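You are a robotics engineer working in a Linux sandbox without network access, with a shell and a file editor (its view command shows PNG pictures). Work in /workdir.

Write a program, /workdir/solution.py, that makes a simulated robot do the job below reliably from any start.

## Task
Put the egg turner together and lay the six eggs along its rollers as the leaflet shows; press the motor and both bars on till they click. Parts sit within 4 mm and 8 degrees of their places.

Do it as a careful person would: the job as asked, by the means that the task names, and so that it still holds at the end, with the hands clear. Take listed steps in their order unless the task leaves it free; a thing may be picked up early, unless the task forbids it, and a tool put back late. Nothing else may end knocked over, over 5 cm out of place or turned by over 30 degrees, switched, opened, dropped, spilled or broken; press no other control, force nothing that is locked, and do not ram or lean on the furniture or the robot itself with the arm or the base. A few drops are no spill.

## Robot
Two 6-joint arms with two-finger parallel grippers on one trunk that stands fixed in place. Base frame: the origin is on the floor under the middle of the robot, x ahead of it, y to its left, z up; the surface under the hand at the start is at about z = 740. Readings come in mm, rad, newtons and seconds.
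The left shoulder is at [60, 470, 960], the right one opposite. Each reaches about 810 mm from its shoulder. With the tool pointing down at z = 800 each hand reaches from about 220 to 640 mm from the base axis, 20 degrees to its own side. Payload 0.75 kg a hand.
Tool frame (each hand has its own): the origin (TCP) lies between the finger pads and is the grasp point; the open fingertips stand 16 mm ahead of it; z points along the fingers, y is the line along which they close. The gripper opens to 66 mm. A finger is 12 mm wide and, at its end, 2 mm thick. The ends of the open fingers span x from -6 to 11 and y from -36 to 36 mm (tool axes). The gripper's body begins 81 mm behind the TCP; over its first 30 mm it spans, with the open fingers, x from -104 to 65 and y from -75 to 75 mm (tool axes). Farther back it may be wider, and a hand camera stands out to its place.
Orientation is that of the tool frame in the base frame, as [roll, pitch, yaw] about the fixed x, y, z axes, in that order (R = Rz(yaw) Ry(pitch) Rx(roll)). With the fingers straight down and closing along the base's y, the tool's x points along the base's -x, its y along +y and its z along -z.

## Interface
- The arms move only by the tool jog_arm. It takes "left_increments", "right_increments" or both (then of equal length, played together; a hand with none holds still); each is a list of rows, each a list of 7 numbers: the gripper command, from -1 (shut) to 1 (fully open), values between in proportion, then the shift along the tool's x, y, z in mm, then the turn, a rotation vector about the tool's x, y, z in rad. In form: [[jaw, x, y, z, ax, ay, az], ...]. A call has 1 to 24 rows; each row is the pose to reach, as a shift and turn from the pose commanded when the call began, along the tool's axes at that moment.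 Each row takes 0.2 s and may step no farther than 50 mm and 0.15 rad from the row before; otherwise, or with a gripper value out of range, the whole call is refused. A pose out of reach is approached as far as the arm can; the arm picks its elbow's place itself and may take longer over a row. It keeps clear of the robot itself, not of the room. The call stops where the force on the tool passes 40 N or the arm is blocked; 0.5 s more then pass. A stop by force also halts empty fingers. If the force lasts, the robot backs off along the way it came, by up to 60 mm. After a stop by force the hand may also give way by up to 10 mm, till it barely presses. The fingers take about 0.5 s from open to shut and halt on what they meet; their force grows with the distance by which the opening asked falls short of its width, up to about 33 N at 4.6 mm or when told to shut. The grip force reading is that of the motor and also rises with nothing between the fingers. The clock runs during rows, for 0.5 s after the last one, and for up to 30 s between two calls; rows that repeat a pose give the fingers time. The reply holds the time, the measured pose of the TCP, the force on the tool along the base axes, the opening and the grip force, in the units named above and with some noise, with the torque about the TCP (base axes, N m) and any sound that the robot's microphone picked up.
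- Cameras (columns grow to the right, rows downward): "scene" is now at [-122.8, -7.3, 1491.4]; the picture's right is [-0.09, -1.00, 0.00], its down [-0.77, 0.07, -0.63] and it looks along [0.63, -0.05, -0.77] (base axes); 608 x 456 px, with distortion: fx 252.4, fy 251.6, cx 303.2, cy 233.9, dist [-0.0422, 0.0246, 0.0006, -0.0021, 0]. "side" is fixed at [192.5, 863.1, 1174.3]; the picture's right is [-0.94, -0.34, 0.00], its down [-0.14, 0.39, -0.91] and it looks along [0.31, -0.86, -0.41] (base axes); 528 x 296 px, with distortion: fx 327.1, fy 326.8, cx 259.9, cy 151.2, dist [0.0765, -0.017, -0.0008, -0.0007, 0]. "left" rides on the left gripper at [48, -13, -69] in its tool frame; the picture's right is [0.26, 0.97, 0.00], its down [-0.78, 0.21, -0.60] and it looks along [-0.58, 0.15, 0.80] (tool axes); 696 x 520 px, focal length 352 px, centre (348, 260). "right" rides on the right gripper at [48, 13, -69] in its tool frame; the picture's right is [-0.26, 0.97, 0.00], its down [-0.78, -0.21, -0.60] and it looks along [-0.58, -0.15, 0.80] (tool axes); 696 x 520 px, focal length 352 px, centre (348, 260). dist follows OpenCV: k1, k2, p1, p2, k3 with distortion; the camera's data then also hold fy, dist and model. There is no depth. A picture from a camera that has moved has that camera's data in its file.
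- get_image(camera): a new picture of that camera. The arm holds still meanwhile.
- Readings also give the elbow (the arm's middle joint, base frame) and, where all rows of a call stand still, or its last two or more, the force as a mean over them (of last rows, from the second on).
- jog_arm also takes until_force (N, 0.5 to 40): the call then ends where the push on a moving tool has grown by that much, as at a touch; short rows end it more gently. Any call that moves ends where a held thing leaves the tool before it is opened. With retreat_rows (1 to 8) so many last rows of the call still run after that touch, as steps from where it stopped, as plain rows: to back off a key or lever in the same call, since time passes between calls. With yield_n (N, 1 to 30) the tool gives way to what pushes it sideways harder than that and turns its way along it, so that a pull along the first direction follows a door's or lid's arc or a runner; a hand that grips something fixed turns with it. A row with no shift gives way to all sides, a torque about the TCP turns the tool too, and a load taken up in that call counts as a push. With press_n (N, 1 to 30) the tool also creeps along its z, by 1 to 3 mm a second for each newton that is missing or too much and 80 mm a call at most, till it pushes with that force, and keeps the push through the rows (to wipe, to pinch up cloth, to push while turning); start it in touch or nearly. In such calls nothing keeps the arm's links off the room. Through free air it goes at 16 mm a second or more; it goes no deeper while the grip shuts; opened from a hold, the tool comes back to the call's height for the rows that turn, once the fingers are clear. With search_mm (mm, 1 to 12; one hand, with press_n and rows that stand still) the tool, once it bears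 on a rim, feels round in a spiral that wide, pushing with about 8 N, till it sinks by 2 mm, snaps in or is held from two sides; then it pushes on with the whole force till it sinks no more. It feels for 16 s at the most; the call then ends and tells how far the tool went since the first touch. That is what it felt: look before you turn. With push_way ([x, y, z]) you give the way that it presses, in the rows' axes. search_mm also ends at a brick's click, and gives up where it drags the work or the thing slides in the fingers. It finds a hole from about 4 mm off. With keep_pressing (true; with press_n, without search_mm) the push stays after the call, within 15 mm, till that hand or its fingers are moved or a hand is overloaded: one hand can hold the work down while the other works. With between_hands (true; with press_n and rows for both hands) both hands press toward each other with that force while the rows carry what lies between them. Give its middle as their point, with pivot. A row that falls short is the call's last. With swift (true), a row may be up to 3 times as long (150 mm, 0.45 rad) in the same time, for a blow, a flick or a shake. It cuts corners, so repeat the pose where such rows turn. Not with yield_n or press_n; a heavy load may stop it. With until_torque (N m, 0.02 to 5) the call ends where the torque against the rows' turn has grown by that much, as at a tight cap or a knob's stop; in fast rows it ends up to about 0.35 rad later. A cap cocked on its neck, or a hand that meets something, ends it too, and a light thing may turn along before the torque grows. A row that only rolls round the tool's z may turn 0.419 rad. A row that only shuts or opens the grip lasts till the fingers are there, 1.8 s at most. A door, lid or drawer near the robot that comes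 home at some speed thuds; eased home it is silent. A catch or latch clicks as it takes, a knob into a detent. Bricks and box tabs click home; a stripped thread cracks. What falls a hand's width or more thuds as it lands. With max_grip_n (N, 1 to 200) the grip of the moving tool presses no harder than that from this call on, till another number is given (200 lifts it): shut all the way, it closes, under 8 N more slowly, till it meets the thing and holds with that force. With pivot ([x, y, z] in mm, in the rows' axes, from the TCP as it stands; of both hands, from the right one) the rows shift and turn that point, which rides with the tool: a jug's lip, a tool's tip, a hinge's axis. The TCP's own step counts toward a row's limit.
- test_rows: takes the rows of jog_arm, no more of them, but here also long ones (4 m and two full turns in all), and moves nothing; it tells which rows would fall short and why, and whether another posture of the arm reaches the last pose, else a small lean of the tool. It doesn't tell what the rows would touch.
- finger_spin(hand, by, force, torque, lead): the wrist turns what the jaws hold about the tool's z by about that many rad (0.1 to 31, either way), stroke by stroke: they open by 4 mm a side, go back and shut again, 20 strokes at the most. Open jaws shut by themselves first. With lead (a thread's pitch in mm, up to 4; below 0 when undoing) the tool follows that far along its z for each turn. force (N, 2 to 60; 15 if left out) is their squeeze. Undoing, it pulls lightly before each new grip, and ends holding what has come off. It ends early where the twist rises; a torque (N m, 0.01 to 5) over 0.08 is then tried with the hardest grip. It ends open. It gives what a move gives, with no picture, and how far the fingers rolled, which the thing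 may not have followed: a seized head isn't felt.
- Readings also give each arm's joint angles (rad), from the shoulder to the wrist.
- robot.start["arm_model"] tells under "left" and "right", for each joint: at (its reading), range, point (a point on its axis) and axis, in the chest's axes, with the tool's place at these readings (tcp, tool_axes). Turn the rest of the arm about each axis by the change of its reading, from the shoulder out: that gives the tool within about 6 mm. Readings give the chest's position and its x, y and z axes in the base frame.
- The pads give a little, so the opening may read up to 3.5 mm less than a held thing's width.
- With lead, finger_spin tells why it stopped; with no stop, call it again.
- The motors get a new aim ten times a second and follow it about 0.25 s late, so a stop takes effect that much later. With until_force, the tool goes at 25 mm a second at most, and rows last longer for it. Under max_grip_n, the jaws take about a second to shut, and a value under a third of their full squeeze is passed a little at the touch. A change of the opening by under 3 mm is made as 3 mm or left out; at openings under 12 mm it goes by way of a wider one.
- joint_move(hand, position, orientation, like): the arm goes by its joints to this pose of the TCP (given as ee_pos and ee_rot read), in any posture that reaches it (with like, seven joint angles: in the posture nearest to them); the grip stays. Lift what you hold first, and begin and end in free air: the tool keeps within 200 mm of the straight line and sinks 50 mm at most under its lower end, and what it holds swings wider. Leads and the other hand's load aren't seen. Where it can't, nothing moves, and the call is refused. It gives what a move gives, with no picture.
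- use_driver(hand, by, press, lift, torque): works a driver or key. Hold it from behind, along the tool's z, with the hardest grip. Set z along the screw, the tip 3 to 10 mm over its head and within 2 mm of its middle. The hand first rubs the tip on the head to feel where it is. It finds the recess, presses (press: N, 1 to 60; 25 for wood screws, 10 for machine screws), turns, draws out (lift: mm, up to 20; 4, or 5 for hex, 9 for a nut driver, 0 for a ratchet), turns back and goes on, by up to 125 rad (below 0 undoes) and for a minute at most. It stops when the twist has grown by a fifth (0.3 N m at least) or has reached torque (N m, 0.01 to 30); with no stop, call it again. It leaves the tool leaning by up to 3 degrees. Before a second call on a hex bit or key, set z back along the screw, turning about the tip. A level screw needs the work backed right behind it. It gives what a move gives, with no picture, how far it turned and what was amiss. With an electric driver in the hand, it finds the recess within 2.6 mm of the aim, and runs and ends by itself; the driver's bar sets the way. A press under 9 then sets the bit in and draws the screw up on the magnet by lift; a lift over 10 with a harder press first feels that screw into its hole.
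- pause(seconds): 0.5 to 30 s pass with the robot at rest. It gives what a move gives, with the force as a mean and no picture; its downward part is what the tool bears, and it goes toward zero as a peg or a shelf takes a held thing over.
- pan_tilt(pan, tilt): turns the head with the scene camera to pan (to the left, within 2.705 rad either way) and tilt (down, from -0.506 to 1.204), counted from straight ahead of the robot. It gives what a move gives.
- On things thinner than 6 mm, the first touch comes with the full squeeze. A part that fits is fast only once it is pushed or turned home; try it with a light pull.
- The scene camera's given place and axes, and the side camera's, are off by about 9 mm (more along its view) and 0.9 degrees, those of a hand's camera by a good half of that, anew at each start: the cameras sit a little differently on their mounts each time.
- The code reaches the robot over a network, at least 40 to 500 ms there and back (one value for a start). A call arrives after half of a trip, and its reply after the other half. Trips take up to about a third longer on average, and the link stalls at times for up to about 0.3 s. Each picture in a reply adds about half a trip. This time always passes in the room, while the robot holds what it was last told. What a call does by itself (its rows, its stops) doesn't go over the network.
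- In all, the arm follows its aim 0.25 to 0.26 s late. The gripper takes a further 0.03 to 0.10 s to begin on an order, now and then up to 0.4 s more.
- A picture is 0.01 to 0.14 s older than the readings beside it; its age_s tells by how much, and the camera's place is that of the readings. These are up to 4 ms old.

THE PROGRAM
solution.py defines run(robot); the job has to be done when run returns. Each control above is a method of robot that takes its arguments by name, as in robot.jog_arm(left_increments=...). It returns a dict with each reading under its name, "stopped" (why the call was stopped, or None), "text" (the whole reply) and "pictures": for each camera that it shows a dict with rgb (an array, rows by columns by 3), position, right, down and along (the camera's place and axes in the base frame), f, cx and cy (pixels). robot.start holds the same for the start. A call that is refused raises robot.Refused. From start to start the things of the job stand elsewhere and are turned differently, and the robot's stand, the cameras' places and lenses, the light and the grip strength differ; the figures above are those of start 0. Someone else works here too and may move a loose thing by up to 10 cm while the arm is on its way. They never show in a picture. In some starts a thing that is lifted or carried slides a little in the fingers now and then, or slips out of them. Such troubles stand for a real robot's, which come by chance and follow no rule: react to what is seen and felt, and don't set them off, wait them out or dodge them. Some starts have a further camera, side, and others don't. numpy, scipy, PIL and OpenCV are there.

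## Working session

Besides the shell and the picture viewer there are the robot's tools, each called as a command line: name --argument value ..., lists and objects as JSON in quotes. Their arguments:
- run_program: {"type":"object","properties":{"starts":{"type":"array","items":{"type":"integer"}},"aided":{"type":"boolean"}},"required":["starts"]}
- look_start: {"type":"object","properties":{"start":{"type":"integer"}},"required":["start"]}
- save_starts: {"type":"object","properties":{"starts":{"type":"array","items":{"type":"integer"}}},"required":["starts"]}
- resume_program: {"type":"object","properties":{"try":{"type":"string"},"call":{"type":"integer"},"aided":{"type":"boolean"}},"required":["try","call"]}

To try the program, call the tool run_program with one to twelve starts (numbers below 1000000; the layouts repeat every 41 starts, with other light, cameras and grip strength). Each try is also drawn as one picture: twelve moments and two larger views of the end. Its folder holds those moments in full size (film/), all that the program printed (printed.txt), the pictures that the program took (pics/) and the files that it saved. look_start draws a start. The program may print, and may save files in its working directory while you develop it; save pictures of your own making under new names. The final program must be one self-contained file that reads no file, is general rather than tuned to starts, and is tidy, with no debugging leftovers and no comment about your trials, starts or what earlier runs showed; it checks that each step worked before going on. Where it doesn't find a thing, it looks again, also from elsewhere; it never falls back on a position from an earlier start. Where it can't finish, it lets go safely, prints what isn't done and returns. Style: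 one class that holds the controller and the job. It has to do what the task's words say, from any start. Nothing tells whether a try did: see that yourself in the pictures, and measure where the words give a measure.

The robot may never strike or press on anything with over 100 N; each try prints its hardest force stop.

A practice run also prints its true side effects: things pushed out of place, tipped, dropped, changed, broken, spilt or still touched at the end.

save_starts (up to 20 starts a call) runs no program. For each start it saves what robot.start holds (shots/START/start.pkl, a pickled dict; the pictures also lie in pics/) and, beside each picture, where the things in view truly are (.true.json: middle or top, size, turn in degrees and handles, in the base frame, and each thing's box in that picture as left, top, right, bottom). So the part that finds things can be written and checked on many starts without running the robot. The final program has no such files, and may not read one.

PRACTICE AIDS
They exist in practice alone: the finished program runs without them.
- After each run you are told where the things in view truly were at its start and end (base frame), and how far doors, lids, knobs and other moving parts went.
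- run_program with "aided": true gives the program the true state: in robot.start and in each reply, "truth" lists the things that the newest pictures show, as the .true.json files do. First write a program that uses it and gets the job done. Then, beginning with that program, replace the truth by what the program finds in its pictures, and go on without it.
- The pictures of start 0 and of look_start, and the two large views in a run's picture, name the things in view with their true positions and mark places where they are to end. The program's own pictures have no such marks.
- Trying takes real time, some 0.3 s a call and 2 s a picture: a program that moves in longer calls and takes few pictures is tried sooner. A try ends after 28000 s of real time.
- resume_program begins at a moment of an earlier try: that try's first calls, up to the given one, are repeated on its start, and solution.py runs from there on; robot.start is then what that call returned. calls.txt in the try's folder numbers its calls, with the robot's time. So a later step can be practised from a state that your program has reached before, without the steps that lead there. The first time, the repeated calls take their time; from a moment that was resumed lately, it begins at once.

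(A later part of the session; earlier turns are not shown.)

```bash
cd /workdir && cat src/c_vision.py src/d_models.py
```

```text
# ---------------------------------------------------------------- fitting shapes to pictures

FOCAL, CENTRE, SIZE = 352.0, np.array([348.0, 260.0]), (696, 520)


def pixels(points):
    return points[..., :2] / np.maximum(points[..., 2:], 1.0) * FOCAL + CENTRE


def sample(image, spots):
    spots = np.ascontiguousarray(spots, np.float32)
    flat = spots if spots.ndim == 3 else spots[:, None]
    values = cv2.remap(image, flat, None, cv2.INTER_LINEAR, borderMode=cv2.BORDER_REPLICATE)
    return values if spots.ndim == 3 else values[:, 0]


def slopes(image, blur=0.8):
    image = cv2.GaussianBlur(image, (0, 0), blur)
    return cv2.Sobel(image, cv2.CV_32F, 1, 0, scale=1 / 8), cv2.Sobel(image, cv2.CV_32F, 0, 1, scale=1 / 8)


def make_view(rgb, camera, blocked):
    tone = np.sqrt(rgb.astype(np.float32) + 10) * 16
    return Record(rgb=rgb, camera=camera, slopes=slopes(tone), blocked=blocked, maps={})


def rimmed(mask):
    return np.pad(mask[2:-2, 2:-2], 2, constant_values=1)


def silhouette(model, seen, grow=0):
    """The mask of a shape whose pose in the camera's axes is seen."""
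    mask = np.zeros(SIZE[::-1], np.uint8)
    for hull in model.hulls:
        points = apply(seen, hull)
        front, back = points[points[:, 2] > 2], points[points[:, 2] <= 2]
        if len(front):
            share = (front[:, None, 2:] - 2) / (front[:, None, 2:] - back[:, 2:])
            cut = (front[:, None] + share * (back - front[:, None])).reshape(-1, 3)
            polygon = cv2.convexHull(pixels(np.r_[front, cut]).astype(np.float32))
            cv2.fillConvexPoly(mask, np.round(polygon * 8).astype(np.int32), 1, shift=3)
    return cv2.dilate(mask, np.ones((2 * grow + 1,) * 2, np.uint8)) if grow else mask


def contour(model, at, view, others=(), most=900):
    """The visible line points of a shape: in its own axes, in pixels, and their normals in the picture."""
    seen = inverse(view.camera) @ at
    eye = inverse(seen)[:3, 3]
    points, ways = outline(model, eye)
    ahead = apply(seen, points)
    spots = pixels(ahead)
    ways = pixels(ahead + 0.1 * ways @ seen[:3, :3].T) - spots
    column, row = np.clip(spots.round().astype(int), 0, np.array(SIZE) - 1).T
    index = np.nonzero((ahead[:, 2] > 10) & (view.blocked[row, column] == 0)
                       & (np.linalg.norm(ways, axis=1) * ahead[:, 2] > 0.02 * FOCAL))[0]
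    index = index[::len(index) // (2 * most) + 1]
    index = index[~hidden(model.solids, eye, points[index])]
    for other, other_at in others:
        index = index[~hidden(other.solids, apply(inverse(other_at), view.camera[:3, 3]),
                              apply(inverse(other_at) @ at, points[index]), skin=-0.5)]
    return Record(index=index, points=points[index], spots=spots[index], depth=ahead[index, 2],
                  normals=unit(ways[index])[:, ::-1] * [1, -1], eye=eye, seen=seen)


def outward(model, line):
    """+1 or -1 where a line point lies on the silhouette and its normal points out or in, else 0."""
    aside = 0.9 * line.normals @ line.seen[:2, :3]
    hits = [hidden(model.solids, line.eye, line.eye + 4 * (line.points + side * aside - line.eye), 0) for side in (-1, 1)]
    return hits[0].astype(int) - hits[1]


def edge_profiles(view, line, reach, tinted=None, signs=None):
    """Edge strength along each normal, and where its peaks lie."""
    steps = np.arange(-reach - 1, reach + 2)
    path = line.spots[:, None] + line.normals[:, None] * steps[:, None]
    beside = line.normals[:, None, ::-1] * [1, -1]
    across = 0
    for shift in (-1.5, 0, 1.5):
        dx, dy = (sample(s, path + shift * beside).reshape(*path.shape[:2], -1) for s in tinted or view.slopes)
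        across = across + (dx * line.normals[:, None, :1] + dy * line.normals[:, None, 1:]) / 3
    strength = np.maximum(-signs[:, None] * across[..., 0], 0) if tinted else np.linalg.norm(across, axis=2)
    before, middle, after = strength[:, :-2], strength[:, 1:-1], strength[:, 2:]
    peak = (middle >= before) & (middle > after) & (middle > 1.2) & (sample(view.blocked, path[:, 1:-1]) == 0)
    where = steps[1:-1] + 0.5 * (before - after) / np.minimum(before - 2 * middle + after, -1e-6)
    return np.where(peak, where, 0), np.where(peak, np.minimum(middle / 8, 1), 0)


def matches(where, strength, expected, spread):
    """Softly assign each line point to the edges near its expected offset."""
    odds = strength * np.exp(-0.5 * ((where - expected[:, None]) / spread) ** 2)
    total = odds.sum(1)
    return (odds * where).sum(1) / (total + 1e-9), total / (total + 0.25)


def fit(model, at, views, loose, reaches=(12, 5, 3), others=(), colour=None, axes=np.eye(3), prior=None):
    """Move a shape onto its edges in pictures. Loose says how far (mm, rad) it may be from prior along axes.

    With a colour, only the silhouette in that colour's map counts. The result holds the pose, the share of the
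    visible lines that found an edge, their number, and the information that they give about the pose.
    """
    prior = at if prior is None else prior
    turn = np.kron(np.eye(2), axes)
    stiffness = turn @ np.diag(1 / np.square(loose)) @ turn.T
    result = Record(at=at, score=0.0, count=0, information=np.zeros((6, 6)))
    for reach in reaches:
        lines = []
        for view in views:
            line = contour(model, at, view, others, 900 // len(views))
            signs = outward(model, line) if colour and len(line.index) else np.ones(len(line.index))
            keep = signs != 0
            if keep.sum() >= 8:
                line = Record(points=line.points[keep], spots=line.spots[keep], normals=line.normals[keep])
                profiles = edge_profiles(view, line, reach, colour and tint(view, colour), signs[keep])
                lines.append((line.points, line.spots, line.normals, np.tile(view.camera, (keep.sum(), 1, 1)), *profiles))
        if not lines:
            return result
        points, spots, normals, cameras, where, strength = map(np.concatenate, zip(*lines))
        for spread in np.geomspace(reach / 1.6, max(reach / 4, 0.8), 6):
            world = apply(at, points)
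            ahead = np.einsum("nij,ni->nj", cameras[:, :3, :3], world - cameras[:, :3, 3])
            now = ((pixels(ahead) - spots) * normals).sum(1)
            target, weight = matches(where, strength, now, spread)
            push = np.c_[normals, -(normals * ahead[:, :2]).sum(1) / ahead[:, 2]] * FOCAL / ahead[:, 2:]
            push = np.einsum("nij,nj->ni", cameras[:, :3, :3], push)
            rates = np.c_[push, np.cross(world - at[:3, 3], push)]
            information = rates.T @ (rates * weight[:, None]) / (4 + spread ** 2)
            pull = rates.T @ (weight * (target - now)) / (4 + spread ** 2)
            at = nudged(at, np.linalg.solve(information + stiffness, 1.3 * pull + stiffness @ offset(at, prior)))
        found = (strength * (np.abs(where - now[:, None]) < 1.3)).max(1)
        result = Record(at=at, score=np.minimum(found / 0.3, 1).mean(), count=len(found), information=information)
    return result


# ---------------------------------------------------------------- the gripper

MOUNT = {"left": pose((49.5, -12.7, -69.9), spin((-0.5442, -0.4188, 1.2636))),
         "right": pose((48.3, 13.2, -69.9), spin((-0.4484, -0.5826, 1.7584)))}
FULL_OPENING = 66.0
PAD = np.array([3.5, 0, 16])


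def stroke(start, end, count):
    start, end = np.array(start, float), np.array(end, float)
    return np.array([(start + (end - start) * (i + 0.5) / count, unit(end - start)) for i in range(count)])


@lru_cache(maxsize=None)
def fingers(opening):
    """Both wedge-shaped fingers; only the lines that show well in the hand's camera are kept."""
    pieces, marks = [], []
    for side in (-1, 1):
        points = np.array([(-1.5, 0, 15.24), (8.52, 0, 15.48), (-1.5, 1.55, 15.24), (8.52, 1.55, 15.48),
                           (-20.88, 5.37, -39.24), (18.88, 5.56, -38.28), (-20.88, 26, -39.24), (18.88, 26, -38.28),
                           (2.22, 1.76, -2.22), (-10.88, 5.37, -39.0), (9.26, 5.56, -38.51)])
        points = (points + Y * opening / 2) * [1, side, 1]
        marks += [stroke(points[a], points[b], count)
                  for a, b, count in ((0, 1, 20), (1, 3, 3), (0, 4, 40), (1, 5, 40), (3, 7, 40), (8, 9, 24), (8, 10, 24))]
        root = [(x, side * (opening / 2 + y), z) for x, z in ((-21, -38), (19, -38), (-30, -81), (32, -50), (36, -81))
                for y in (5, 36)]
        pieces += [convex(points[:8]), convex(root)]
    for piece in pieces:
        piece.edges = piece.edges[:0]
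    return shape(*pieces, marks=marks)


def wire(corners, step):
    """Points along the lines between every two of some corners."""
    corners = np.array(corners, float)
    return np.concatenate([np.linspace(a, b, int(np.linalg.norm(b - a) / step) + 2)
                           for k, a in enumerate(corners) for b in corners[:k]])


def finger_points():
    """Points on the finger on the +y side when shut: close together on its end, farther apart on the rest."""
    def ring(back):
        return [(3.5 + side * (5 + 0.28 * back), y, 16 - back) for side in (-1, 0, 1) for y in (0.1 * back, 1.6 + 0.45 * back)]

    end = [point for back in (0, 2, 4.5, 7.5, 11, 15, 19, 24, 29) for point in ring(back)]
    end += [(x, y, 16) for x in (1, 6) for y in (0, 1.6)]
    rest = [point for back in range(35, 72, 7) for point in ring(back)]
    return np.array(end), np.r_[rest, [(x, 28, z) for x in (-26, -13, 0, 13, 26) for z in (-56, -66)]]


FINGER_END, FINGER_REST = finger_points()
BODY = np.concatenate([*(wire([(x, -75, z), (x, 75, z)], 11) for x in (-24, 22) for z in (-74, -105)),
                       *(wire([(-24, y, z), (22, y, z)], 12) for y in (-75, 75) for z in (-74, -90, -105)),
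                       *(wire([(x, -28, z), (x, 28, z)], 12) for x, z in ((44, -64), (65, -74), (62, -92), (-60, -105),
                                                                       (-92, -93), (-106, -105), (-106, -135))),
                       circle(upright(0, 0), -160, 48, 25)[:, 0]])


# ---------------------------------------------------------------- the parts, each in its own axes

FLOOR, AXLE_HEIGHT, WALL_HEIGHT, GEAR_LINE = 8.0, 28.0, 36.0, 58.4
SLOTS = -70.0 + 28 * np.arange(7)
MOTOR_SLOT = -98.0
TUBE = (95.2, 74.2)
FAR_PEGS = ((GEAR_LINE, -122.2, 44.3), (GEAR_LINE, 122.2, 44.3))
NEAR_PEGS = ((-104.3, -91.2, 36.5), (-104.3, 119.2, 36.5))


def wall(x, ends, slots):
    cuts = [ends[0], *(y + side for y in slots for side in (-4.45, 4.45)), ends[1]]
    xs = (x - 3.08, x + 3.08)
    return [box(xs, ends, (FLOOR, 24)), *(box(xs, cuts[k:k + 2], (24, WALL_HEIGHT)) for k in range(0, len(cuts), 2))]


def build_frame():
    pieces = [box((-115.2, 115), (-132.1, 132.1), (0, FLOOR)), *wall(-103.25, (-91, 119), SLOTS[::2]),
              *wall(GEAR_LINE - 10, (-115.2, 115.2), SLOTS), *wall(GEAR_LINE + 10, (-115.2, 115.2), [MOTOR_SLOT, *SLOTS])]
    for x, y, z in FAR_PEGS + NEAR_PEGS:
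        pieces += [box((x - 7.85, x + 7.85), (y - 7, y + 7), (FLOOR, z)),
                   lathe([(0, 3.8), (9.8, 3.8), (11.3, 2.3)], upright(x, y, z))]
    pieces.append(lathe([(FLOOR, 10), (34, 10)], upright(*TUBE), rims=[(34, 6.2), (32.1, 4.3)]))
    pieces += [box(xs, ys, (FLOOR, 13.6)) for xs, ys in (((71.5, 113.6), (-124.3, -120.5)), ((71.5, 113.6), (-75.5, -71.7)),
                                                        ((109.8, 113.6), (-124.3, -71.7)))]
    return shape(*pieces)


def build_holders():
    """The roller rack, the gear rack, the egg board and the thermometer's stand, which are screwed down as a set."""
    pieces = [box((-122.6, 70), (175, 375.2), (0, FLOOR)), box((104.3, 144.7), (185.6, 366), (0, FLOOR)),
              box((-34.8, 113.2), (-372.4, -168.4), (0.9, 8.9)), box((-136.8, -84.8), (-346.2, -294.2), (0.9, 8.9)),
              lathe([(8.9, 10.9), (34.9, 10.9)], upright(-110.8, -320.2), rims=[(34.9, 4.9)])]
    for x in (-108.5, 43.1, 63.2):
        pieces += wall(x, (178.9, 371.3), 203.1 + 48 * np.arange(4))
    for x in (114.5, 134.5):
        pieces += wall(x, (199.8, 351.8), (217.8, 275.8, 333.8))
    pieces += [box((x - 20, x + 20), (y - 2.5, y + 2.5), (8.9, 13.4)) for x in (0.2, 78.2) for y in -353.3 + 33.15 * np.arange(6)]
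    return shape(*pieces)


def rod(start, end, radius, **options):
    return lathe([(start, radius), (end, radius)], **options)


def build_roller():
    flanges = (-73.6, -8.05, 57.6)
    feet = [(x + side * 1.5, 14.4) for x in flanges for side in (-1, 1)][1:-1]
    return shape(rod(-90, -75.1, 3.97), rod(59.1, 90.3, 3.97), rod(-73.6, 57.6, 14.1, smooth=True, rims=feet),
                 rod(70.6, 81.6, 15), *(rod(x - 1.48, x + 1.48, 18) for x in flanges))


def build_motor():
    body = convex([(x * (17 - cut), y * (22 - cut), z) for x in (-1, 1) for y in (-1, 1) for cut, z in ((0, 0), (0, 40), (2, 42))])
    label = [(-9.1, -15.1, 42), (9.1, -15.1, 42), (9.1, 15.1, 42), (-9.1, 15.1, 42)]
    shaft = pose((0, 0, 20))
    return shape(body, rod(-39.4, -28.7, 14.8, at=shaft), rod(-28.7, -17, 2.9, at=shaft, smooth=True),
                 marks=[stroke(label[k - 1], label[k], 14) for k in range(4)])


def build_bar(half_width, pegs):
    holes = (pegs[1][1] - pegs[0][1]) / 2
    half_length = holes + (10 if half_width > 10 else 8)
    return shape(box((-half_width, half_width), (-half_length, half_length), (0, 14.6)),
                 marks=[circle(upright(0, side * holes), 14.6, 4.1) for side in (-1, 1)])


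def build_thermometer():
    return shape(rod(-25, 0, 3.9), lathe([(0, 20), (10.5, 20), (12, 18.5)], rims=[(0, 20), (12, 18.3)], smooth=True),
                 marks=[circle(np.eye(4), 12, 1.3)])


def build_egg():
    """The pointed end lies toward +x."""
    angles = np.linspace(0.06, np.pi - 0.06, 21)
    x = -np.cos(angles)
    return shape(lathe(np.c_[26.5 * x, 19.85 * np.sin(angles) * (1 - 0.16 * x + 0.04 * x * x)], smooth=True))


FRAME, HOLDERS = build_frame(), build_holders()
```

```bash
cd /workdir && cat src/e_colour.py src/f_kinds.py
```

```text
# ---------------------------------------------------------------- colour maps (0 to 1)

def ramp(value, low, high):
    return np.clip((value - low) / (high - low), 0, 1)


PLAIN_COLOURS = {
    "finger": lambda r, g, b: np.exp(-(np.maximum(r, np.maximum(g, b)) / 58) ** 2),
    "yellow": lambda r, g, b: ramp(1 - b / g, 0.45, 0.6) * ramp(g / r, 0.55, 0.65) * ramp(r / g, 0.8, 0.9),
    "red": lambda r, g, b: ramp(r / g, 1.8, 2.4) * ramp(b / g, 0.55, 0.68),
    "green": lambda r, g, b: ramp(g / r, 1.1, 1.25) * ramp(g / b, 1.0, 1.1),
    "blue": lambda r, g, b: ramp(b / r, 1.2, 1.45) * ramp(b / g, 1.05, 1.2),
}
# These go by the logarithms of brightness, red over green and blue over green, each compared with the table's.
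BROWN = np.array([4.3, 0.32, -0.36], np.float32)
TABLE_COLOURS = {
    "white": lambda light, red, blue: ramp(blue - red, 0.28, 0.45) * ramp(blue - red, 0.9, 0.75) * ramp(light, 0, 0.45),
    "black": lambda light, red, blue: ramp(blue - red, 0.2, 0.4) * ramp(blue - red, 0.9, 0.75),
    "shell": lambda light, red, blue: ramp(red - blue, 0.04, 0.17) * ramp(red, 0.45, 0.3) * ramp(red, -0.04, 0.04)
    * ramp(light, -0.1, 0.25),
    "wood": lambda light, red, blue: ramp(light, 0.2, 0.5) * ramp(blue, 0.14, 0.04) * ramp(blue, -0.55, -0.35)
    * ramp(red, 0.04, -0.04) * ramp(red, -0.4, -0.25),
}


def channels(view):
    return cv2.split(cv2.GaussianBlur(view.rgb.astype(np.float32), (0, 0), 0.8) + 4)


def shades(view):
    red, green, blue = channels(view)
    return np.log(np.dstack([green, red / green, blue / green]))


def table_colour(view):
    """The shades of the bare table: the darker part of all that is brown, seen steeply and in front of the robot."""
    spots = np.mgrid[4:SIZE[0]:8, 4:SIZE[1]:8].reshape(2, -1).T
    ground = on_plane(view, spots, TABLE)
    found = shades(view)[spots[:, 1], spots[:, 0]]
    found = found[(view.blocked[spots[:, 1], spots[:, 0]] == 0) & (np.abs(ground[:, 0] - 480) < 240)
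                  & (unit(view.camera[:3, 3] - ground)[:, 2] > 0.55)
                  & (np.abs(found[:, 1] - 0.33) < 0.17) & (np.abs(found[:, 2] + 0.36) < 0.2)]
    if len(found) < 30:
        return view.table
    return np.median(found[found[:, 0] <= np.percentile(found[:, 0], 30) + 0.4], 0)


def colour_map(view, name):
    if name not in view.maps:
        view.maps[name] = (PLAIN_COLOURS[name](*channels(view)) if name in PLAIN_COLOURS
                           else TABLE_COLOURS[name](*cv2.split(shades(view) - view.table)))
    return view.maps[name]


def tint(view, name):
    """The slopes of a colour's map."""
    if (name, "slopes") not in view.maps:
        view.maps[name, "slopes"] = slopes(colour_map(view, name) * 100, 1.2)
    return view.maps[name, "slopes"]


def blobs(view, name, least):
    """Pixel lists of the patches of a colour, largest first."""
    mask = ((colour_map(view, name) > 0.5) & (view.blocked == 0)).astype(np.uint8)
    count, labels, stats, _ = cv2.connectedComponentsWithStats(mask)
    order = [k for k in np.argsort(-stats[:, 4]) if k and stats[k, 4] >= least]
    return [np.argwhere(labels == k)[:, ::-1].astype(float) for k in order]


def on_plane(view, spots, height):
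    rays = np.concatenate([(spots - CENTRE) / FOCAL, np.ones_like(spots[..., :1])], -1) @ view.camera[:3, :3].T
    return view.camera[:3, 3] + rays * (height - view.camera[2, 3]) / np.minimum(rays[..., 2:], -0.05)


# ---------------------------------------------------------------- the kinds of part and how to take them

def pitched(degrees):
    return spin(Y * np.radians(degrees))


def grips(point, closing, leans, depth, width, cost=0.0, lean_cost=0.0, pointing=-Z):
    """Grasps whose fingertips reach depth beyond point, leaning about the closing line, with the camera either side."""
    found = []
    for lean, side in product(leans, (-1, 1)):
        ahead, across = spin(closing * np.radians(lean)) @ pointing, side * closing
        axes = np.c_[np.cross(across, ahead), across, ahead]
        found.append(Record(at=pose(point + ahead * depth - axes @ PAD, axes), width=width,
                            cost=cost + lean_cost * (lean / 30) ** 2))
    return found


def kind(name, model, colour, seats, grasps, rests, engage, most_drop, **options):
    """Rests are the poses in which a part lies on the table. It meets its seat from engage mm above it."""
    defaults = dict(round=False, flip=None, force=200, clicks=False, least_drop=0.5, leeway=4, lean=0.02, stable=1,
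                    yaw_step=30, middle=np.zeros(3), body=model)
    own = Record(name=name, model=model, colour=colour, seats=seats, grasps=grasps, rests=rests, engage=engage,
                 most_drop=most_drop, **{**defaults, **options})
    rolls = [pose(axes=spin(X * roll)) for roll in np.radians(np.arange(0, 360, 7.5) if own.round else [0])]
    own.turns = np.array(rolls + ([own.flip @ roll for roll in rolls] if own.flip is not None else []))
    own.skin = np.concatenate([points[::len(points) // 90 + 1] for points in (
        outline(own.body, Y * 1e4)[0], outline(own.body, Z * 1e4)[0], own.body.corners)])
    return own


HALF_TURN = pose(axes=spin(Z * np.pi))
IDLER = kind(
    "idler gear", shape(rod(-13, 13, 4), rod(-5.5, 5.5, 15.25)), "red", body=shape(rod(-13, 13, 4), rod(-5.5, 5.5, 13.4)),
    seats=[pose((GEAR_LINE, y, AXLE_HEIGHT)) for y in SLOTS[1::2]],
    grasps=grips(np.zeros(3), X, [0], -6, 11) + grips(np.zeros(3), X, [0], -9, 11, 0.8)
    + grips(np.zeros(3), Y, range(-50, 51, 10), 2.5, 27, 0.8, 0.1),
    rests=[pose(Z * 13.4), pose(Z * 12.4, pitched(49))], engage=23, most_drop=13, round=True, flip=HALF_TURN, yaw_step=20,
    lean=0.12)
ROLLER = kind(
    "roller", build_roller(), "white",
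    seats=[pose((GEAR_LINE - 76.1, y, AXLE_HEIGHT)) for y in SLOTS[::2]],
    grasps=[grasp for x, leans in ((10, [0]), (-26, [0]), (18, [-15, 15]), (-34, [-15, 15]), (25, [-30, 30]),
                                   (-41, [-30, 30]), (38, [0]), (-54, [0]))
            for grasp in grips(X * x, Y, leans, 5, 28, (x / 45) ** 2, 0.3)],
    rests=[pose(Z * 18), pose(Z * AXLE_HEIGHT)], engage=24, most_drop=8, round=True, yaw_step=5, lean=0.06)
MOTOR = kind(
    "motor", build_motor(), "black",
    seats=[pose((91.8, MOTOR_SLOT, FLOOR))],
    grasps=[grasp for lean in (-50, -45, *range(-40, 41, 10), 45, 50)
            for grasp in grips(np.array([lean / 8, 0, 29 + abs(lean) / 8]), Y, [lean], 4, 44, 0, 0.2)
            + grips(np.array([0, -lean / 5, 35 + abs(lean) / 25]), X, [lean], 2, 34, 0.8, 0.2)],
    rests=[pose()], engage=29, most_drop=2, clicks=True, yaw_step=20, middle=Z * 25)
GEAR_BAR, FRONT_BAR = (kind(
    name, build_bar(half_width, pegs), colour,
    seats=[pose(np.mean(pegs, 0))],
    grasps=[grasp for y in (0, -20, 20, -40, 40, -56, 56) for lean in range(-40, 41, 10)
            for grasp in grips(np.array([0, y, 4.5 + abs(lean) / 12]), X, [lean], 0, 2 * half_width, (y / 35) ** 2, 0.2)],
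    rests=[pose()], engage=12, most_drop=2, flip=HALF_TURN, clicks=True, yaw_step=4, middle=Z * 10)
    for name, half_width, pegs, colour in (("wide bar", 15, FAR_PEGS, "green"), ("narrow bar", 8.1, NEAR_PEGS, "blue")))
THERMOMETER = kind(
    "thermometer", build_thermometer(), "white",
    seats=[upright(*TUBE, 34)],
    grasps=grips(X * 6, Y, range(0, 181, 10), 3.5, 40, pointing=-X),
    rests=[upright(0, 0, 25), pose(Z * 20), pose(Z * 12, pitched(90)), pose(Z * 16.8, pitched(-33))], stable=2,
    engage=26, most_drop=14, round=True, middle=X * 6, leeway=10, lean=0.1)
EGG = kind(
    "egg", build_egg(), "shell",
    seats=[pose((x, y, 47)) for x in (7.3, -58.4) for y in SLOTS[1::2]],
    grasps=grips(X * -3, Y, range(-50, 51, 10), 4, 40, 0, 0.3) + grips(X * -3, Y, range(-50, 51, 10), 2.2, 40, 1, 0.3),
    rests=[pose(Z * 19.8)], engage=14, most_drop=3.5, round=True, force=9, least_drop=1)
KINDS = (IDLER, ROLLER, MOTOR, GEAR_BAR, FRONT_BAR, THERMOMETER, EGG)
FRAME_KIND = kind("frame", FRAME, "yellow", [], [], [pose()], 0, 0, yaw_step=5, middle=Z * FLOOR)
HOLDERS_KIND = kind("holders", HOLDERS, "wood", [], [], [pose()], 0, 0, yaw_step=360, middle=Z * FLOOR)


def upturned(own, at):
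    """Of the poses that a round part shows alike, the one whose z is nearest to up."""
    return pose(at[:3, 3], along(at[:3, 0], Z if abs(at[2, 0]) < 0.95 else -X)) if own.round else at


def misfit(own, at, goal):
    """The step from a part's pose to the nearest pose that looks like the goal."""
    steps = [offset(at, end) for end in ([goal] if own.flip is None else [goal, goal @ own.flip])]
    if own.round:
        ways = [goal[:3, 0]] if own.flip is None else [goal[:3, 0], -goal[:3, 0]]
        steps = [np.r_[steps[0][:3], unit(np.cross(at[:3, 0], way)) * np.arccos(np.clip(at[:3, 0] @ way, -1, 1))] for way in ways]
    return min(steps, key=lambda step: np.linalg.norm(step[3:]))


def seat_of(own, at, frame):
    """The number of the seat in which a part lies, if any. One that clicks may still stand proud of it."""
    size = np.linalg.norm(own.skin, axis=1).max()
    for k, seat in enumerate(own.seats):
        step = misfit(own, at, frame @ seat)
        if (np.linalg.norm(step[:2]) < 3.2 and -(7 if own.clicks else 4) < step[2] < 4
                and np.linalg.norm(step[3:]) < min(0.12, (6 if own.clicks else 4) / size)):
            return k
    return None
```

```bash
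cd /workdir && cat src/g_ground.py src/h_plan.py
```

```text
# ---------------------------------------------------------------- the table seen from above

CORNER, EXTENT = np.array([120.0, -950.0]), (800, 1900)
CELL = 2.0
CELLS = np.mgrid[:EXTENT[0]:CELL, :EXTENT[1]:CELL].transpose(1, 2, 0) + CORNER
PLATFORM = np.where(CELLS[..., 0] < 178, 102, 0).astype(np.float32)  # the robot's own deck, as a height over the table


def footprint(model, at, size=CELLS.shape[:2], corner=CORNER):
    mask = np.zeros(size, np.uint8)
    for hull in model.hulls:
        polygon = cv2.convexHull(((apply(at, hull)[:, :2] - corner) / CELL)[:, ::-1].astype(np.float32))
        cv2.fillConvexPoly(mask, np.round(polygon * 8).astype(np.int32), 1, shift=3)
    return mask


def disc(radius):
    return cv2.getStructuringElement(cv2.MORPH_ELLIPSE if radius < 12 else cv2.MORPH_RECT, (2 * radius + 1,) * 2)


def mosaic(views, colour, height):
    """How much each place on a level plane shows a colour, in the views that look down on it most steeply."""
    places = np.dstack([CELLS, np.full(CELLS.shape[:2], height)]).astype(np.float32)
    total, weights = 0, 0.004
    for view in views:
        ahead = apply(inverse(view.camera).astype(np.float32), places)
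        spots = pixels(ahead)
        steep = (view.camera[2, 3] - height) / np.linalg.norm(ahead, axis=2)
        weight = (sample(view.blocked, spots) == 0) * steep ** 8
        total, weights = total + weight * sample(colour_map(view, colour), spots), weights + weight
    return (total / weights).astype(np.float32)


def tall_things(views, beyond):
    """The height of what stands at the back of the table: the leaning leaflet and the basket."""
    heights = np.zeros(CELLS.shape[:2], np.float32)
    for colour, blur, slope, top in (("white", 1, 1.9, 330), ("wood", 3, 100, 135)):
        mask = ((cv2.GaussianBlur(mosaic(views, colour, TABLE), (0, 0), blur) > 0.5 / blur ** 0.7)
                & (CELLS[..., 0] > beyond)).astype(np.uint8)
        closed = cv2.morphologyEx(mask, cv2.MORPH_CLOSE, disc(2))
        outlines = cv2.findContours(closed, cv2.RETR_EXTERNAL, cv2.CHAIN_APPROX_SIMPLE)[0]
        solid = cv2.morphologyEx(cv2.drawContours(mask * 0, outlines, -1, 1, -1), cv2.MORPH_OPEN, disc(11))
        for outer in cv2.findContours(solid, cv2.RETR_EXTERNAL, cv2.CHAIN_APPROX_SIMPLE)[0]:
            if cv2.contourArea(outer) > 2500:
                body = cv2.fillConvexPoly(mask * 0, cv2.convexHull(outer), 1)
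                heights = np.maximum(heights, np.minimum(body.cumsum(0) * CELL * slope, top) * body.any(0))
    return heights.astype(np.float32)


def top_of(model, at):
    """The upper side of a shape on a millimetre grid: (slices, heights) for each of its pieces."""
    back = inverse(at)
    for hull, faces in zip(model.hulls, model.solids.faces):
        corners = apply(at, hull)[:, :2] - CORNER
        low, high = np.maximum(corners.min(0).astype(int), 0), np.minimum(corners.max(0).astype(int) + 2, EXTENT)
        if (high > low).all():
            faces = faces[faces[:, 3] > -999] @ back
            places = np.mgrid[low[0]:high[0], low[1]:high[1]].transpose(1, 2, 0) + CORNER
            rises = np.where(np.abs(faces[:, 2]) < 1e-4, 1e-4, faces[:, 2])
            levels = -(places @ faces[:, :2].T + faces[:, 3] - 0.05) / rises
            top, bottom = levels[..., rises > 0].min(2), levels[..., rises < 0].max(2)
            yield np.s_[low[0]:high[0], low[1]:high[1]], np.where(top >= bottom, top, 0)


class Ground:
    """The height of everything on the table; what is above it can be reached and left straight up."""

    def __init__(self, tall, things):
        heights = cv2.resize(tall, EXTENT[::-1], interpolation=cv2.INTER_NEAREST) + np.float32(TABLE)
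        for thing in things:
            if thing.drawn is None or thing.drawn[0] is not thing.at:
                thing.drawn = thing.at, list(top_of(thing.kind.model, thing.at))
            for cells, top in thing.drawn[1]:
                heights[cells] = np.maximum(heights[cells], top)
        self.maps = {0: heights}

    def under(self, places, margin):
        if margin not in self.maps:
            self.maps[margin] = cv2.dilate(self.maps[0], disc(margin))
        cells = np.clip((places[..., :2] - CORNER + 0.5).astype(int), 0, np.array(EXTENT) - 1)
        return self.maps[margin][cells[..., 0], cells[..., 1]]

    def lift(self, poses, points, margin):
        """How far each pose must rise for its points to pass over all that is within margin of them."""
        places = points @ poses[:, :3, :3].transpose(0, 2, 1) + poses[:, None, :3, 3]
        return (self.under(places, margin) - places[..., 2]).max(1)


# ---------------------------------------------------------------- finding things

def thing_of(own, at):
    return Record(kind=own, at=at, drawn=None, seat=None, pressed=False, tried=np.zeros(len(own.grasps)))


def best_views(views, own, at, most=3):
    """The views that show the most of a thing, and the most steeply."""
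    points = apply(at, own.model.corners[::max(1, len(own.model.corners) // 60)])

    def worth(view):
        ahead = apply(inverse(view.camera), points)
        free = (sample(view.blocked, pixels(ahead)) == 0) & (ahead[:, 2] > 10)
        return free.mean() ** 2 * unit(view.camera[:3, 3] - at[:3, 3])[2] ** 3

    ranked = sorted(((worth(view), k) for k, view in enumerate(views)), reverse=True)
    return [views[k] for value, k in ranked if value > 0.25 * ranked[0][0] and views[k].hand == views[ranked[0][1]].hand][:most]


def near(things, own, at):
    """The shapes and poses of the things that may hide parts of this one."""
    size = np.linalg.norm(own.model.corners, axis=1).max()
    return [(other.kind.model, other.at) for other in things
            if distance(other.kind.model.solids, apply(inverse(other.at), at[None, :3, 3]), size + 30)[0] < size + 25]


def merit(own, result):
    """A fit's score, less what it loses for sinking into the table or for showing too little."""
    sunk = TABLE - 6 - apply(result.at, own.model.corners)[:, 2].min()
    return result.score * min(1, result.count / 20) - max(sunk, 0) / 25


def identify(own, guesses, views, others):
    """Fit a part from each of several guessed poses, and keep the best."""
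    loose = (8, 8, 5, 0.02, 0.04, 0.3)
    scale = min(350 / np.linalg.norm(views[0].camera[:3, 3] - guesses[0][:3, 3]), 2.5)
    results = []
    for guess in guesses:
        axes = along(guess[:3, 0] * [1, 1, 0] + 1e-6 * X)
        rough = fit(own.model, guess, views[:1], loose, (int(9 * scale), int(4 * scale)), others, own.colour, axes)
        results.append((fit(own.model, rough.at, views[:1], loose, (4, 3), others, axes=axes, prior=guess), guess, axes))
    results.sort(key=lambda entry: -merit(own, entry[0]))
    loose = (10, 10, 7, 0.03, 0.06, 0.4)
    finer = []
    for result, guess, axes in results[:4]:
        finer.append(fit(own.model, result.at, views, loose, (6, 3, 3), others, axes=axes, prior=guess))
        finer[-1].score = (merit(own, finer[-1]) + merit(own, result)) / 2
    return max(finer, key=lambda result: result.score)


def refit(own, at, views, others, slack, turns, axes=np.eye(3)):
    """Fit a thing that lies within about slack mm, and turns rad about the axes, of a pose."""
    away = np.linalg.norm(views[-1].camera[:3, 3] - apply(at, own.middle))
    reach = int(np.clip(1.5 * np.max(slack) * FOCAL / away, 6, 30))
    loose = (*np.broadcast_to(slack, 3), *turns)
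    rough = fit(own.model, at, views[-1:], loose, (reach, reach // 2), others, own.colour, axes)
    tries = ((at, (reach, reach // 2 + 1, 4, 3)), (at, (5, 3, 3)), (rough.at, (6, 3, 3)))
    return max((fit(own.model, start, views, loose, reaches, others, axes=axes, prior=at) for start, reaches in tries),
               key=lambda result: result.score)


def refit_part(own, at, views, others, slack):
    level = along(at[:3, 0] * [1, 1, 0] + 1e-6 * X)
    standing = abs(at[2, 0]) > 0.95
    return refit(own, at, views, others, slack, (own.lean if standing else 0.01, own.lean, 0.15), level)


def settled(own, at):
    """The pose with the tilt of the most alike of the ways in which a part rests."""
    rest = min(own.rests, key=lambda rest: abs(np.arcsin(rest[2, 0]) - np.arcsin(np.clip(at[2, 0], -1, 1))))
    return pose(at[:3, 3], along(at[:3, 0] * [1, 1, 0] + 1e-6 * X) @ rest[:3, :3])


def true_axis(own, at, views, others):
    """One picture does not tell how an egg is pitched, but each gives a plane that holds its axis."""
    planes = 0.003 * (np.eye(3) - np.outer(at[:3, 0], at[:3, 0]))
    for view in views:
        seen = refit(own, at, [view], others, 4, (0.01, 0.2, 0.2), upturned(own, at)[:3, :3])
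        if seen.score > 0.7 and seen.count > 25:
            normal = unit(np.cross(seen.at[:3, 3] - view.camera[:3, 3], seen.at[:3, 0]))
            planes = planes + np.outer(normal, normal)
    axis = np.linalg.eigh(planes)[1][:, 0]
    return pose(at[:3, 3], along(axis * np.sign(axis @ at[:3, 0])))


def lying(own):
    """All the ways in which a part may lie, with its middle over the origin."""
    yaws = np.radians(np.arange(0, 360, own.yaw_step))
    poses = [pose(axes=spin(Z * yaw)) @ rest for rest in own.rests
             for yaw in (yaws[:1] if own.round and abs(rest[2, 0]) > 0.99 else
                         yaws[yaws < np.pi] if own.flip is not None and abs(rest[2, 0]) < 0.01 else yaws)]
    return [shifted(at, apply(at, own.middle) * [-1, -1, 0] + Z * TABLE) for at in poses]


def search(own, wanted, views, things, allowed):
    """Find up to wanted parts of a kind: by their outline in the mosaic of their colour, then by their edges."""
    poses = lying(own)
    heights = [apply(at, own.middle)[2] for at in poses]
    mosaics = {height: mosaic(views, own.colour, height + 3) for height in set(np.round(heights))}
    half = int(np.linalg.norm(own.model.corners, axis=1).max() / CELL) + 8
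    taken = sum((footprint(thing.kind.model, thing.at) for thing in things if thing.kind.seats), 1 - allowed) > 0
    scores = []
    for at, height in zip(poses, np.round(heights)):
        inside = footprint(own.model, at, (2 * half + 1,) * 2, -half * CELL)
        ring = cv2.dilate(inside, disc(5)) - cv2.dilate(inside, disc(1))
        score = cv2.filter2D(mosaics[height] * ~taken, -1, inside / inside.sum() - 0.7 * ring / ring.sum())
        scores.append(np.clip(score * 250, 0, 255).astype(np.uint8))
    scores = np.array(scores)
    peaks, found = scores.max(0) * allowed, []
    for _ in range(wanted + 5):
        row, column = np.unravel_index(peaks.argmax(), peaks.shape)
        if len(found) == wanted or peaks[row, column] < 50:
            break
        low = np.maximum([row - 5, column - 5], 0)
        window = scores[:, low[0]:row + 6, low[1]:column + 6]
        tops = window.max((1, 2))
        guesses = [shifted(poses[k], [*CELLS[tuple(low + np.unravel_index(window[k].argmax(), window[k].shape))], 0])
                   for k in np.argsort(-tops.astype(int))[:8 if half > 40 else 28] if tops[k] > 0.6 * tops.max()]
        seeing = best_views(views, own, guesses[0])
        result = identify(own, guesses, seeing, near(things + found, own, guesses[0])) if seeing else None
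        at = guesses[0]
        if result and result.score > 0.6:
            at = upturned(own, result.at)
            found.append(thing_of(own, at))
        peaks[cv2.dilate(footprint(own.model, at), disc(7)) > 0] = 0
    return found


# ---------------------------------------------------------------- planning moves

MOST_TILT, MOST_SIDE_TILT = np.radians([53, 38])
MARGINS = ((4, 8, 0.0), (2, 8, 0.7), (1, 4, 2.5), (0, 2, 8.0))  # beside the fingertips, beside the rest, cost
FEASIBLE = 60.0


def headroom(ground, tools, openings, close, wide):
    """How far each tool pose must rise for the gripper to clear the ground."""
    lifts = [ground.lift(tools, BODY, wide) + wide]
    for side in (-1, 1):
        moved = tools.copy()
        moved[:, :3, 3] += tools[:, :3, 1] * np.reshape(side * openings / 2, (-1, 1))
        lifts.append(ground.lift(moved, FINGER_END * [1, side, 1], close) + 0.3 * close)
        lifts.append(ground.lift(moved, FINGER_REST * [1, side, 1], wide) + wide / 2)
    return np.max(lifts, 0)


def approaches(own, at, hand, ground, grasps, lifts=(0, 0)):
    """For each grasp the best way to have the tool at a part: cost, tool pose, opening, and lift within lifts."""
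    tools = ((at @ own.turns)[:, None] @ np.array([grasp.at for grasp in grasps])).reshape(-1, 4, 4)
    widths = np.tile([grasp.width for grasp in grasps], len(own.turns))
    tilt, aside = np.arccos(np.clip(-tools[:, 2, 2], -1, 1)), np.arcsin(np.minimum(np.abs(tools[:, 2, 1]), 1))
    awkward = wobble(hand, tools) + (tilt / 0.6) ** 2 + (aside / 0.4) ** 2
    live = np.nonzero(np.isfinite(awkward) & (tilt < MOST_TILT) & (aside < MOST_SIDE_TILT))[0]
    best = np.tile([np.inf, 0, 0], (len(tools), 1))
    for close, wide, penalty in MARGINS:
        beaten = best[:, 0].reshape(len(own.turns), -1).min(0)
        live = live[awkward[live] + penalty < beaten[live % len(grasps)]]
        if len(live):
            opening = (widths[live] + 2 * close + 4) / np.cos(aside[live]) + 10 * np.tan(aside[live])
            opening = np.minimum(opening, FULL_OPENING)
            lift = np.max([headroom(ground, tools[live], gap, close, wide) for gap in (opening, widths[live])], 0)
            lift = np.maximum(lift, lifts[0])
            cost = awkward[live] + penalty + (lift / (lifts[1] + 1)) ** 2 * (lifts[1] > 0) + 10 * np.maximum(lift - lifts[1], 0)
            better = cost < best[live, 0]
            best[live[better]] = np.c_[cost, opening, lift][better]
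    chosen = best[:, 0].reshape(len(own.turns), -1).argmin(0) * len(grasps) + np.arange(len(grasps))
    return [Record(cost=best[k, 0], tool=tools[k], opening=best[k, 1], lift=best[k, 2]) for k in chosen]


def best_move(thing, goal, ground, hands=HANDS, start=None):
    """The cheapest way for one hand to take a thing and set it down at a goal."""
    own, moves = thing.kind, []
    for hand in hands:
        picks = approaches(own, thing.at if start is None else start, hand, ground, own.grasps)
        able = [k for k, pick in enumerate(picks) if pick.cost < FEASIBLE] or [0]
        places = approaches(own, goal, hand, ground, [own.grasps[k] for k in able], (own.least_drop, own.most_drop))
        moves += [Record(cost=picks[k].cost + place.cost + own.grasps[k].cost + thing.tried[k],
                         hand=hand, thing=thing, goal=goal, grasp=k, pick=picks[k], place=place) for k, place in zip(able, places)]
    return min(moves, key=lambda move: move.cost)


def free_spots(own, ground, holders):
    """Poses in which a part can be put down in front of the frame, with room all round."""
    spots = np.array([holders @ pose((x, y, 0), spin(Z * np.radians(yaw))) @ rest for rest in own.rests[:own.stable]
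                      for yaw in range(0, 1 if abs(rest[2, 0]) > 0.99 else 360 if own.flip is None else 180, 45)
                      for x in (-190, -155) for y in range(-240, 241, 60)])
    body = own.model.corners[::3]
    inside = np.array([apply(inverse(holders) @ spot, body)[:, 0].min() > -215 for spot in spots])
    return spots[inside & (ground.lift(spots, body, 8) < 4)]


def plan(own, things, frame, holders, tall):
    """The next move toward filling a kind's seats, hardest first: straight there, from a filled seat, or by a free spot."""
    mine = [thing for thing in things if thing.kind is own]
    grounds = {id(thing): Ground(tall, [other for other in things if other is not thing]) for thing in mine}
    loose = [thing for thing in mine if thing.seat is None]
    goals = [frame @ seat for k, seat in enumerate(own.seats) if all(thing.seat != k for thing in mine)]

    def cheapest(moves):
        return min(moves, key=lambda move: move.cost, default=Record(cost=np.inf))

    options = [cheapest(best_move(thing, goal, grounds[id(thing)]) for thing in loose) for goal in goals]
    for seated in (thing for thing in mine if thing.seat is not None and max(move.cost for move in options) > 6):
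        rest = [other for other in things if other is not seated]
        refill = cheapest(best_move(thing, seated.at, Ground(tall, [other for other in rest if other is not thing]))
                          for thing in loose)
        for k, goal in enumerate(goals):
            move = best_move(seated, goal, grounds[id(seated)])
            move.cost += 4 + refill.cost
            options[k] = cheapest([options[k], move])
    best = max((move for move in options if move.cost < 10), key=lambda move: move.cost, default=cheapest(options))
    for thing in loose if best.cost >= 10 else ():
        ground = grounds[id(thing)]
        for spot in free_spots(own, ground, holders):
            move = best_move(thing, spot, ground)
            if move.cost + 6 < best.cost:
                move.cost += 6 + cheapest(best_move(thing, goal, ground, start=spot) for goal in goals).cost
                best = cheapest([best, move])
    return best if best.cost < FEASIBLE else None
```

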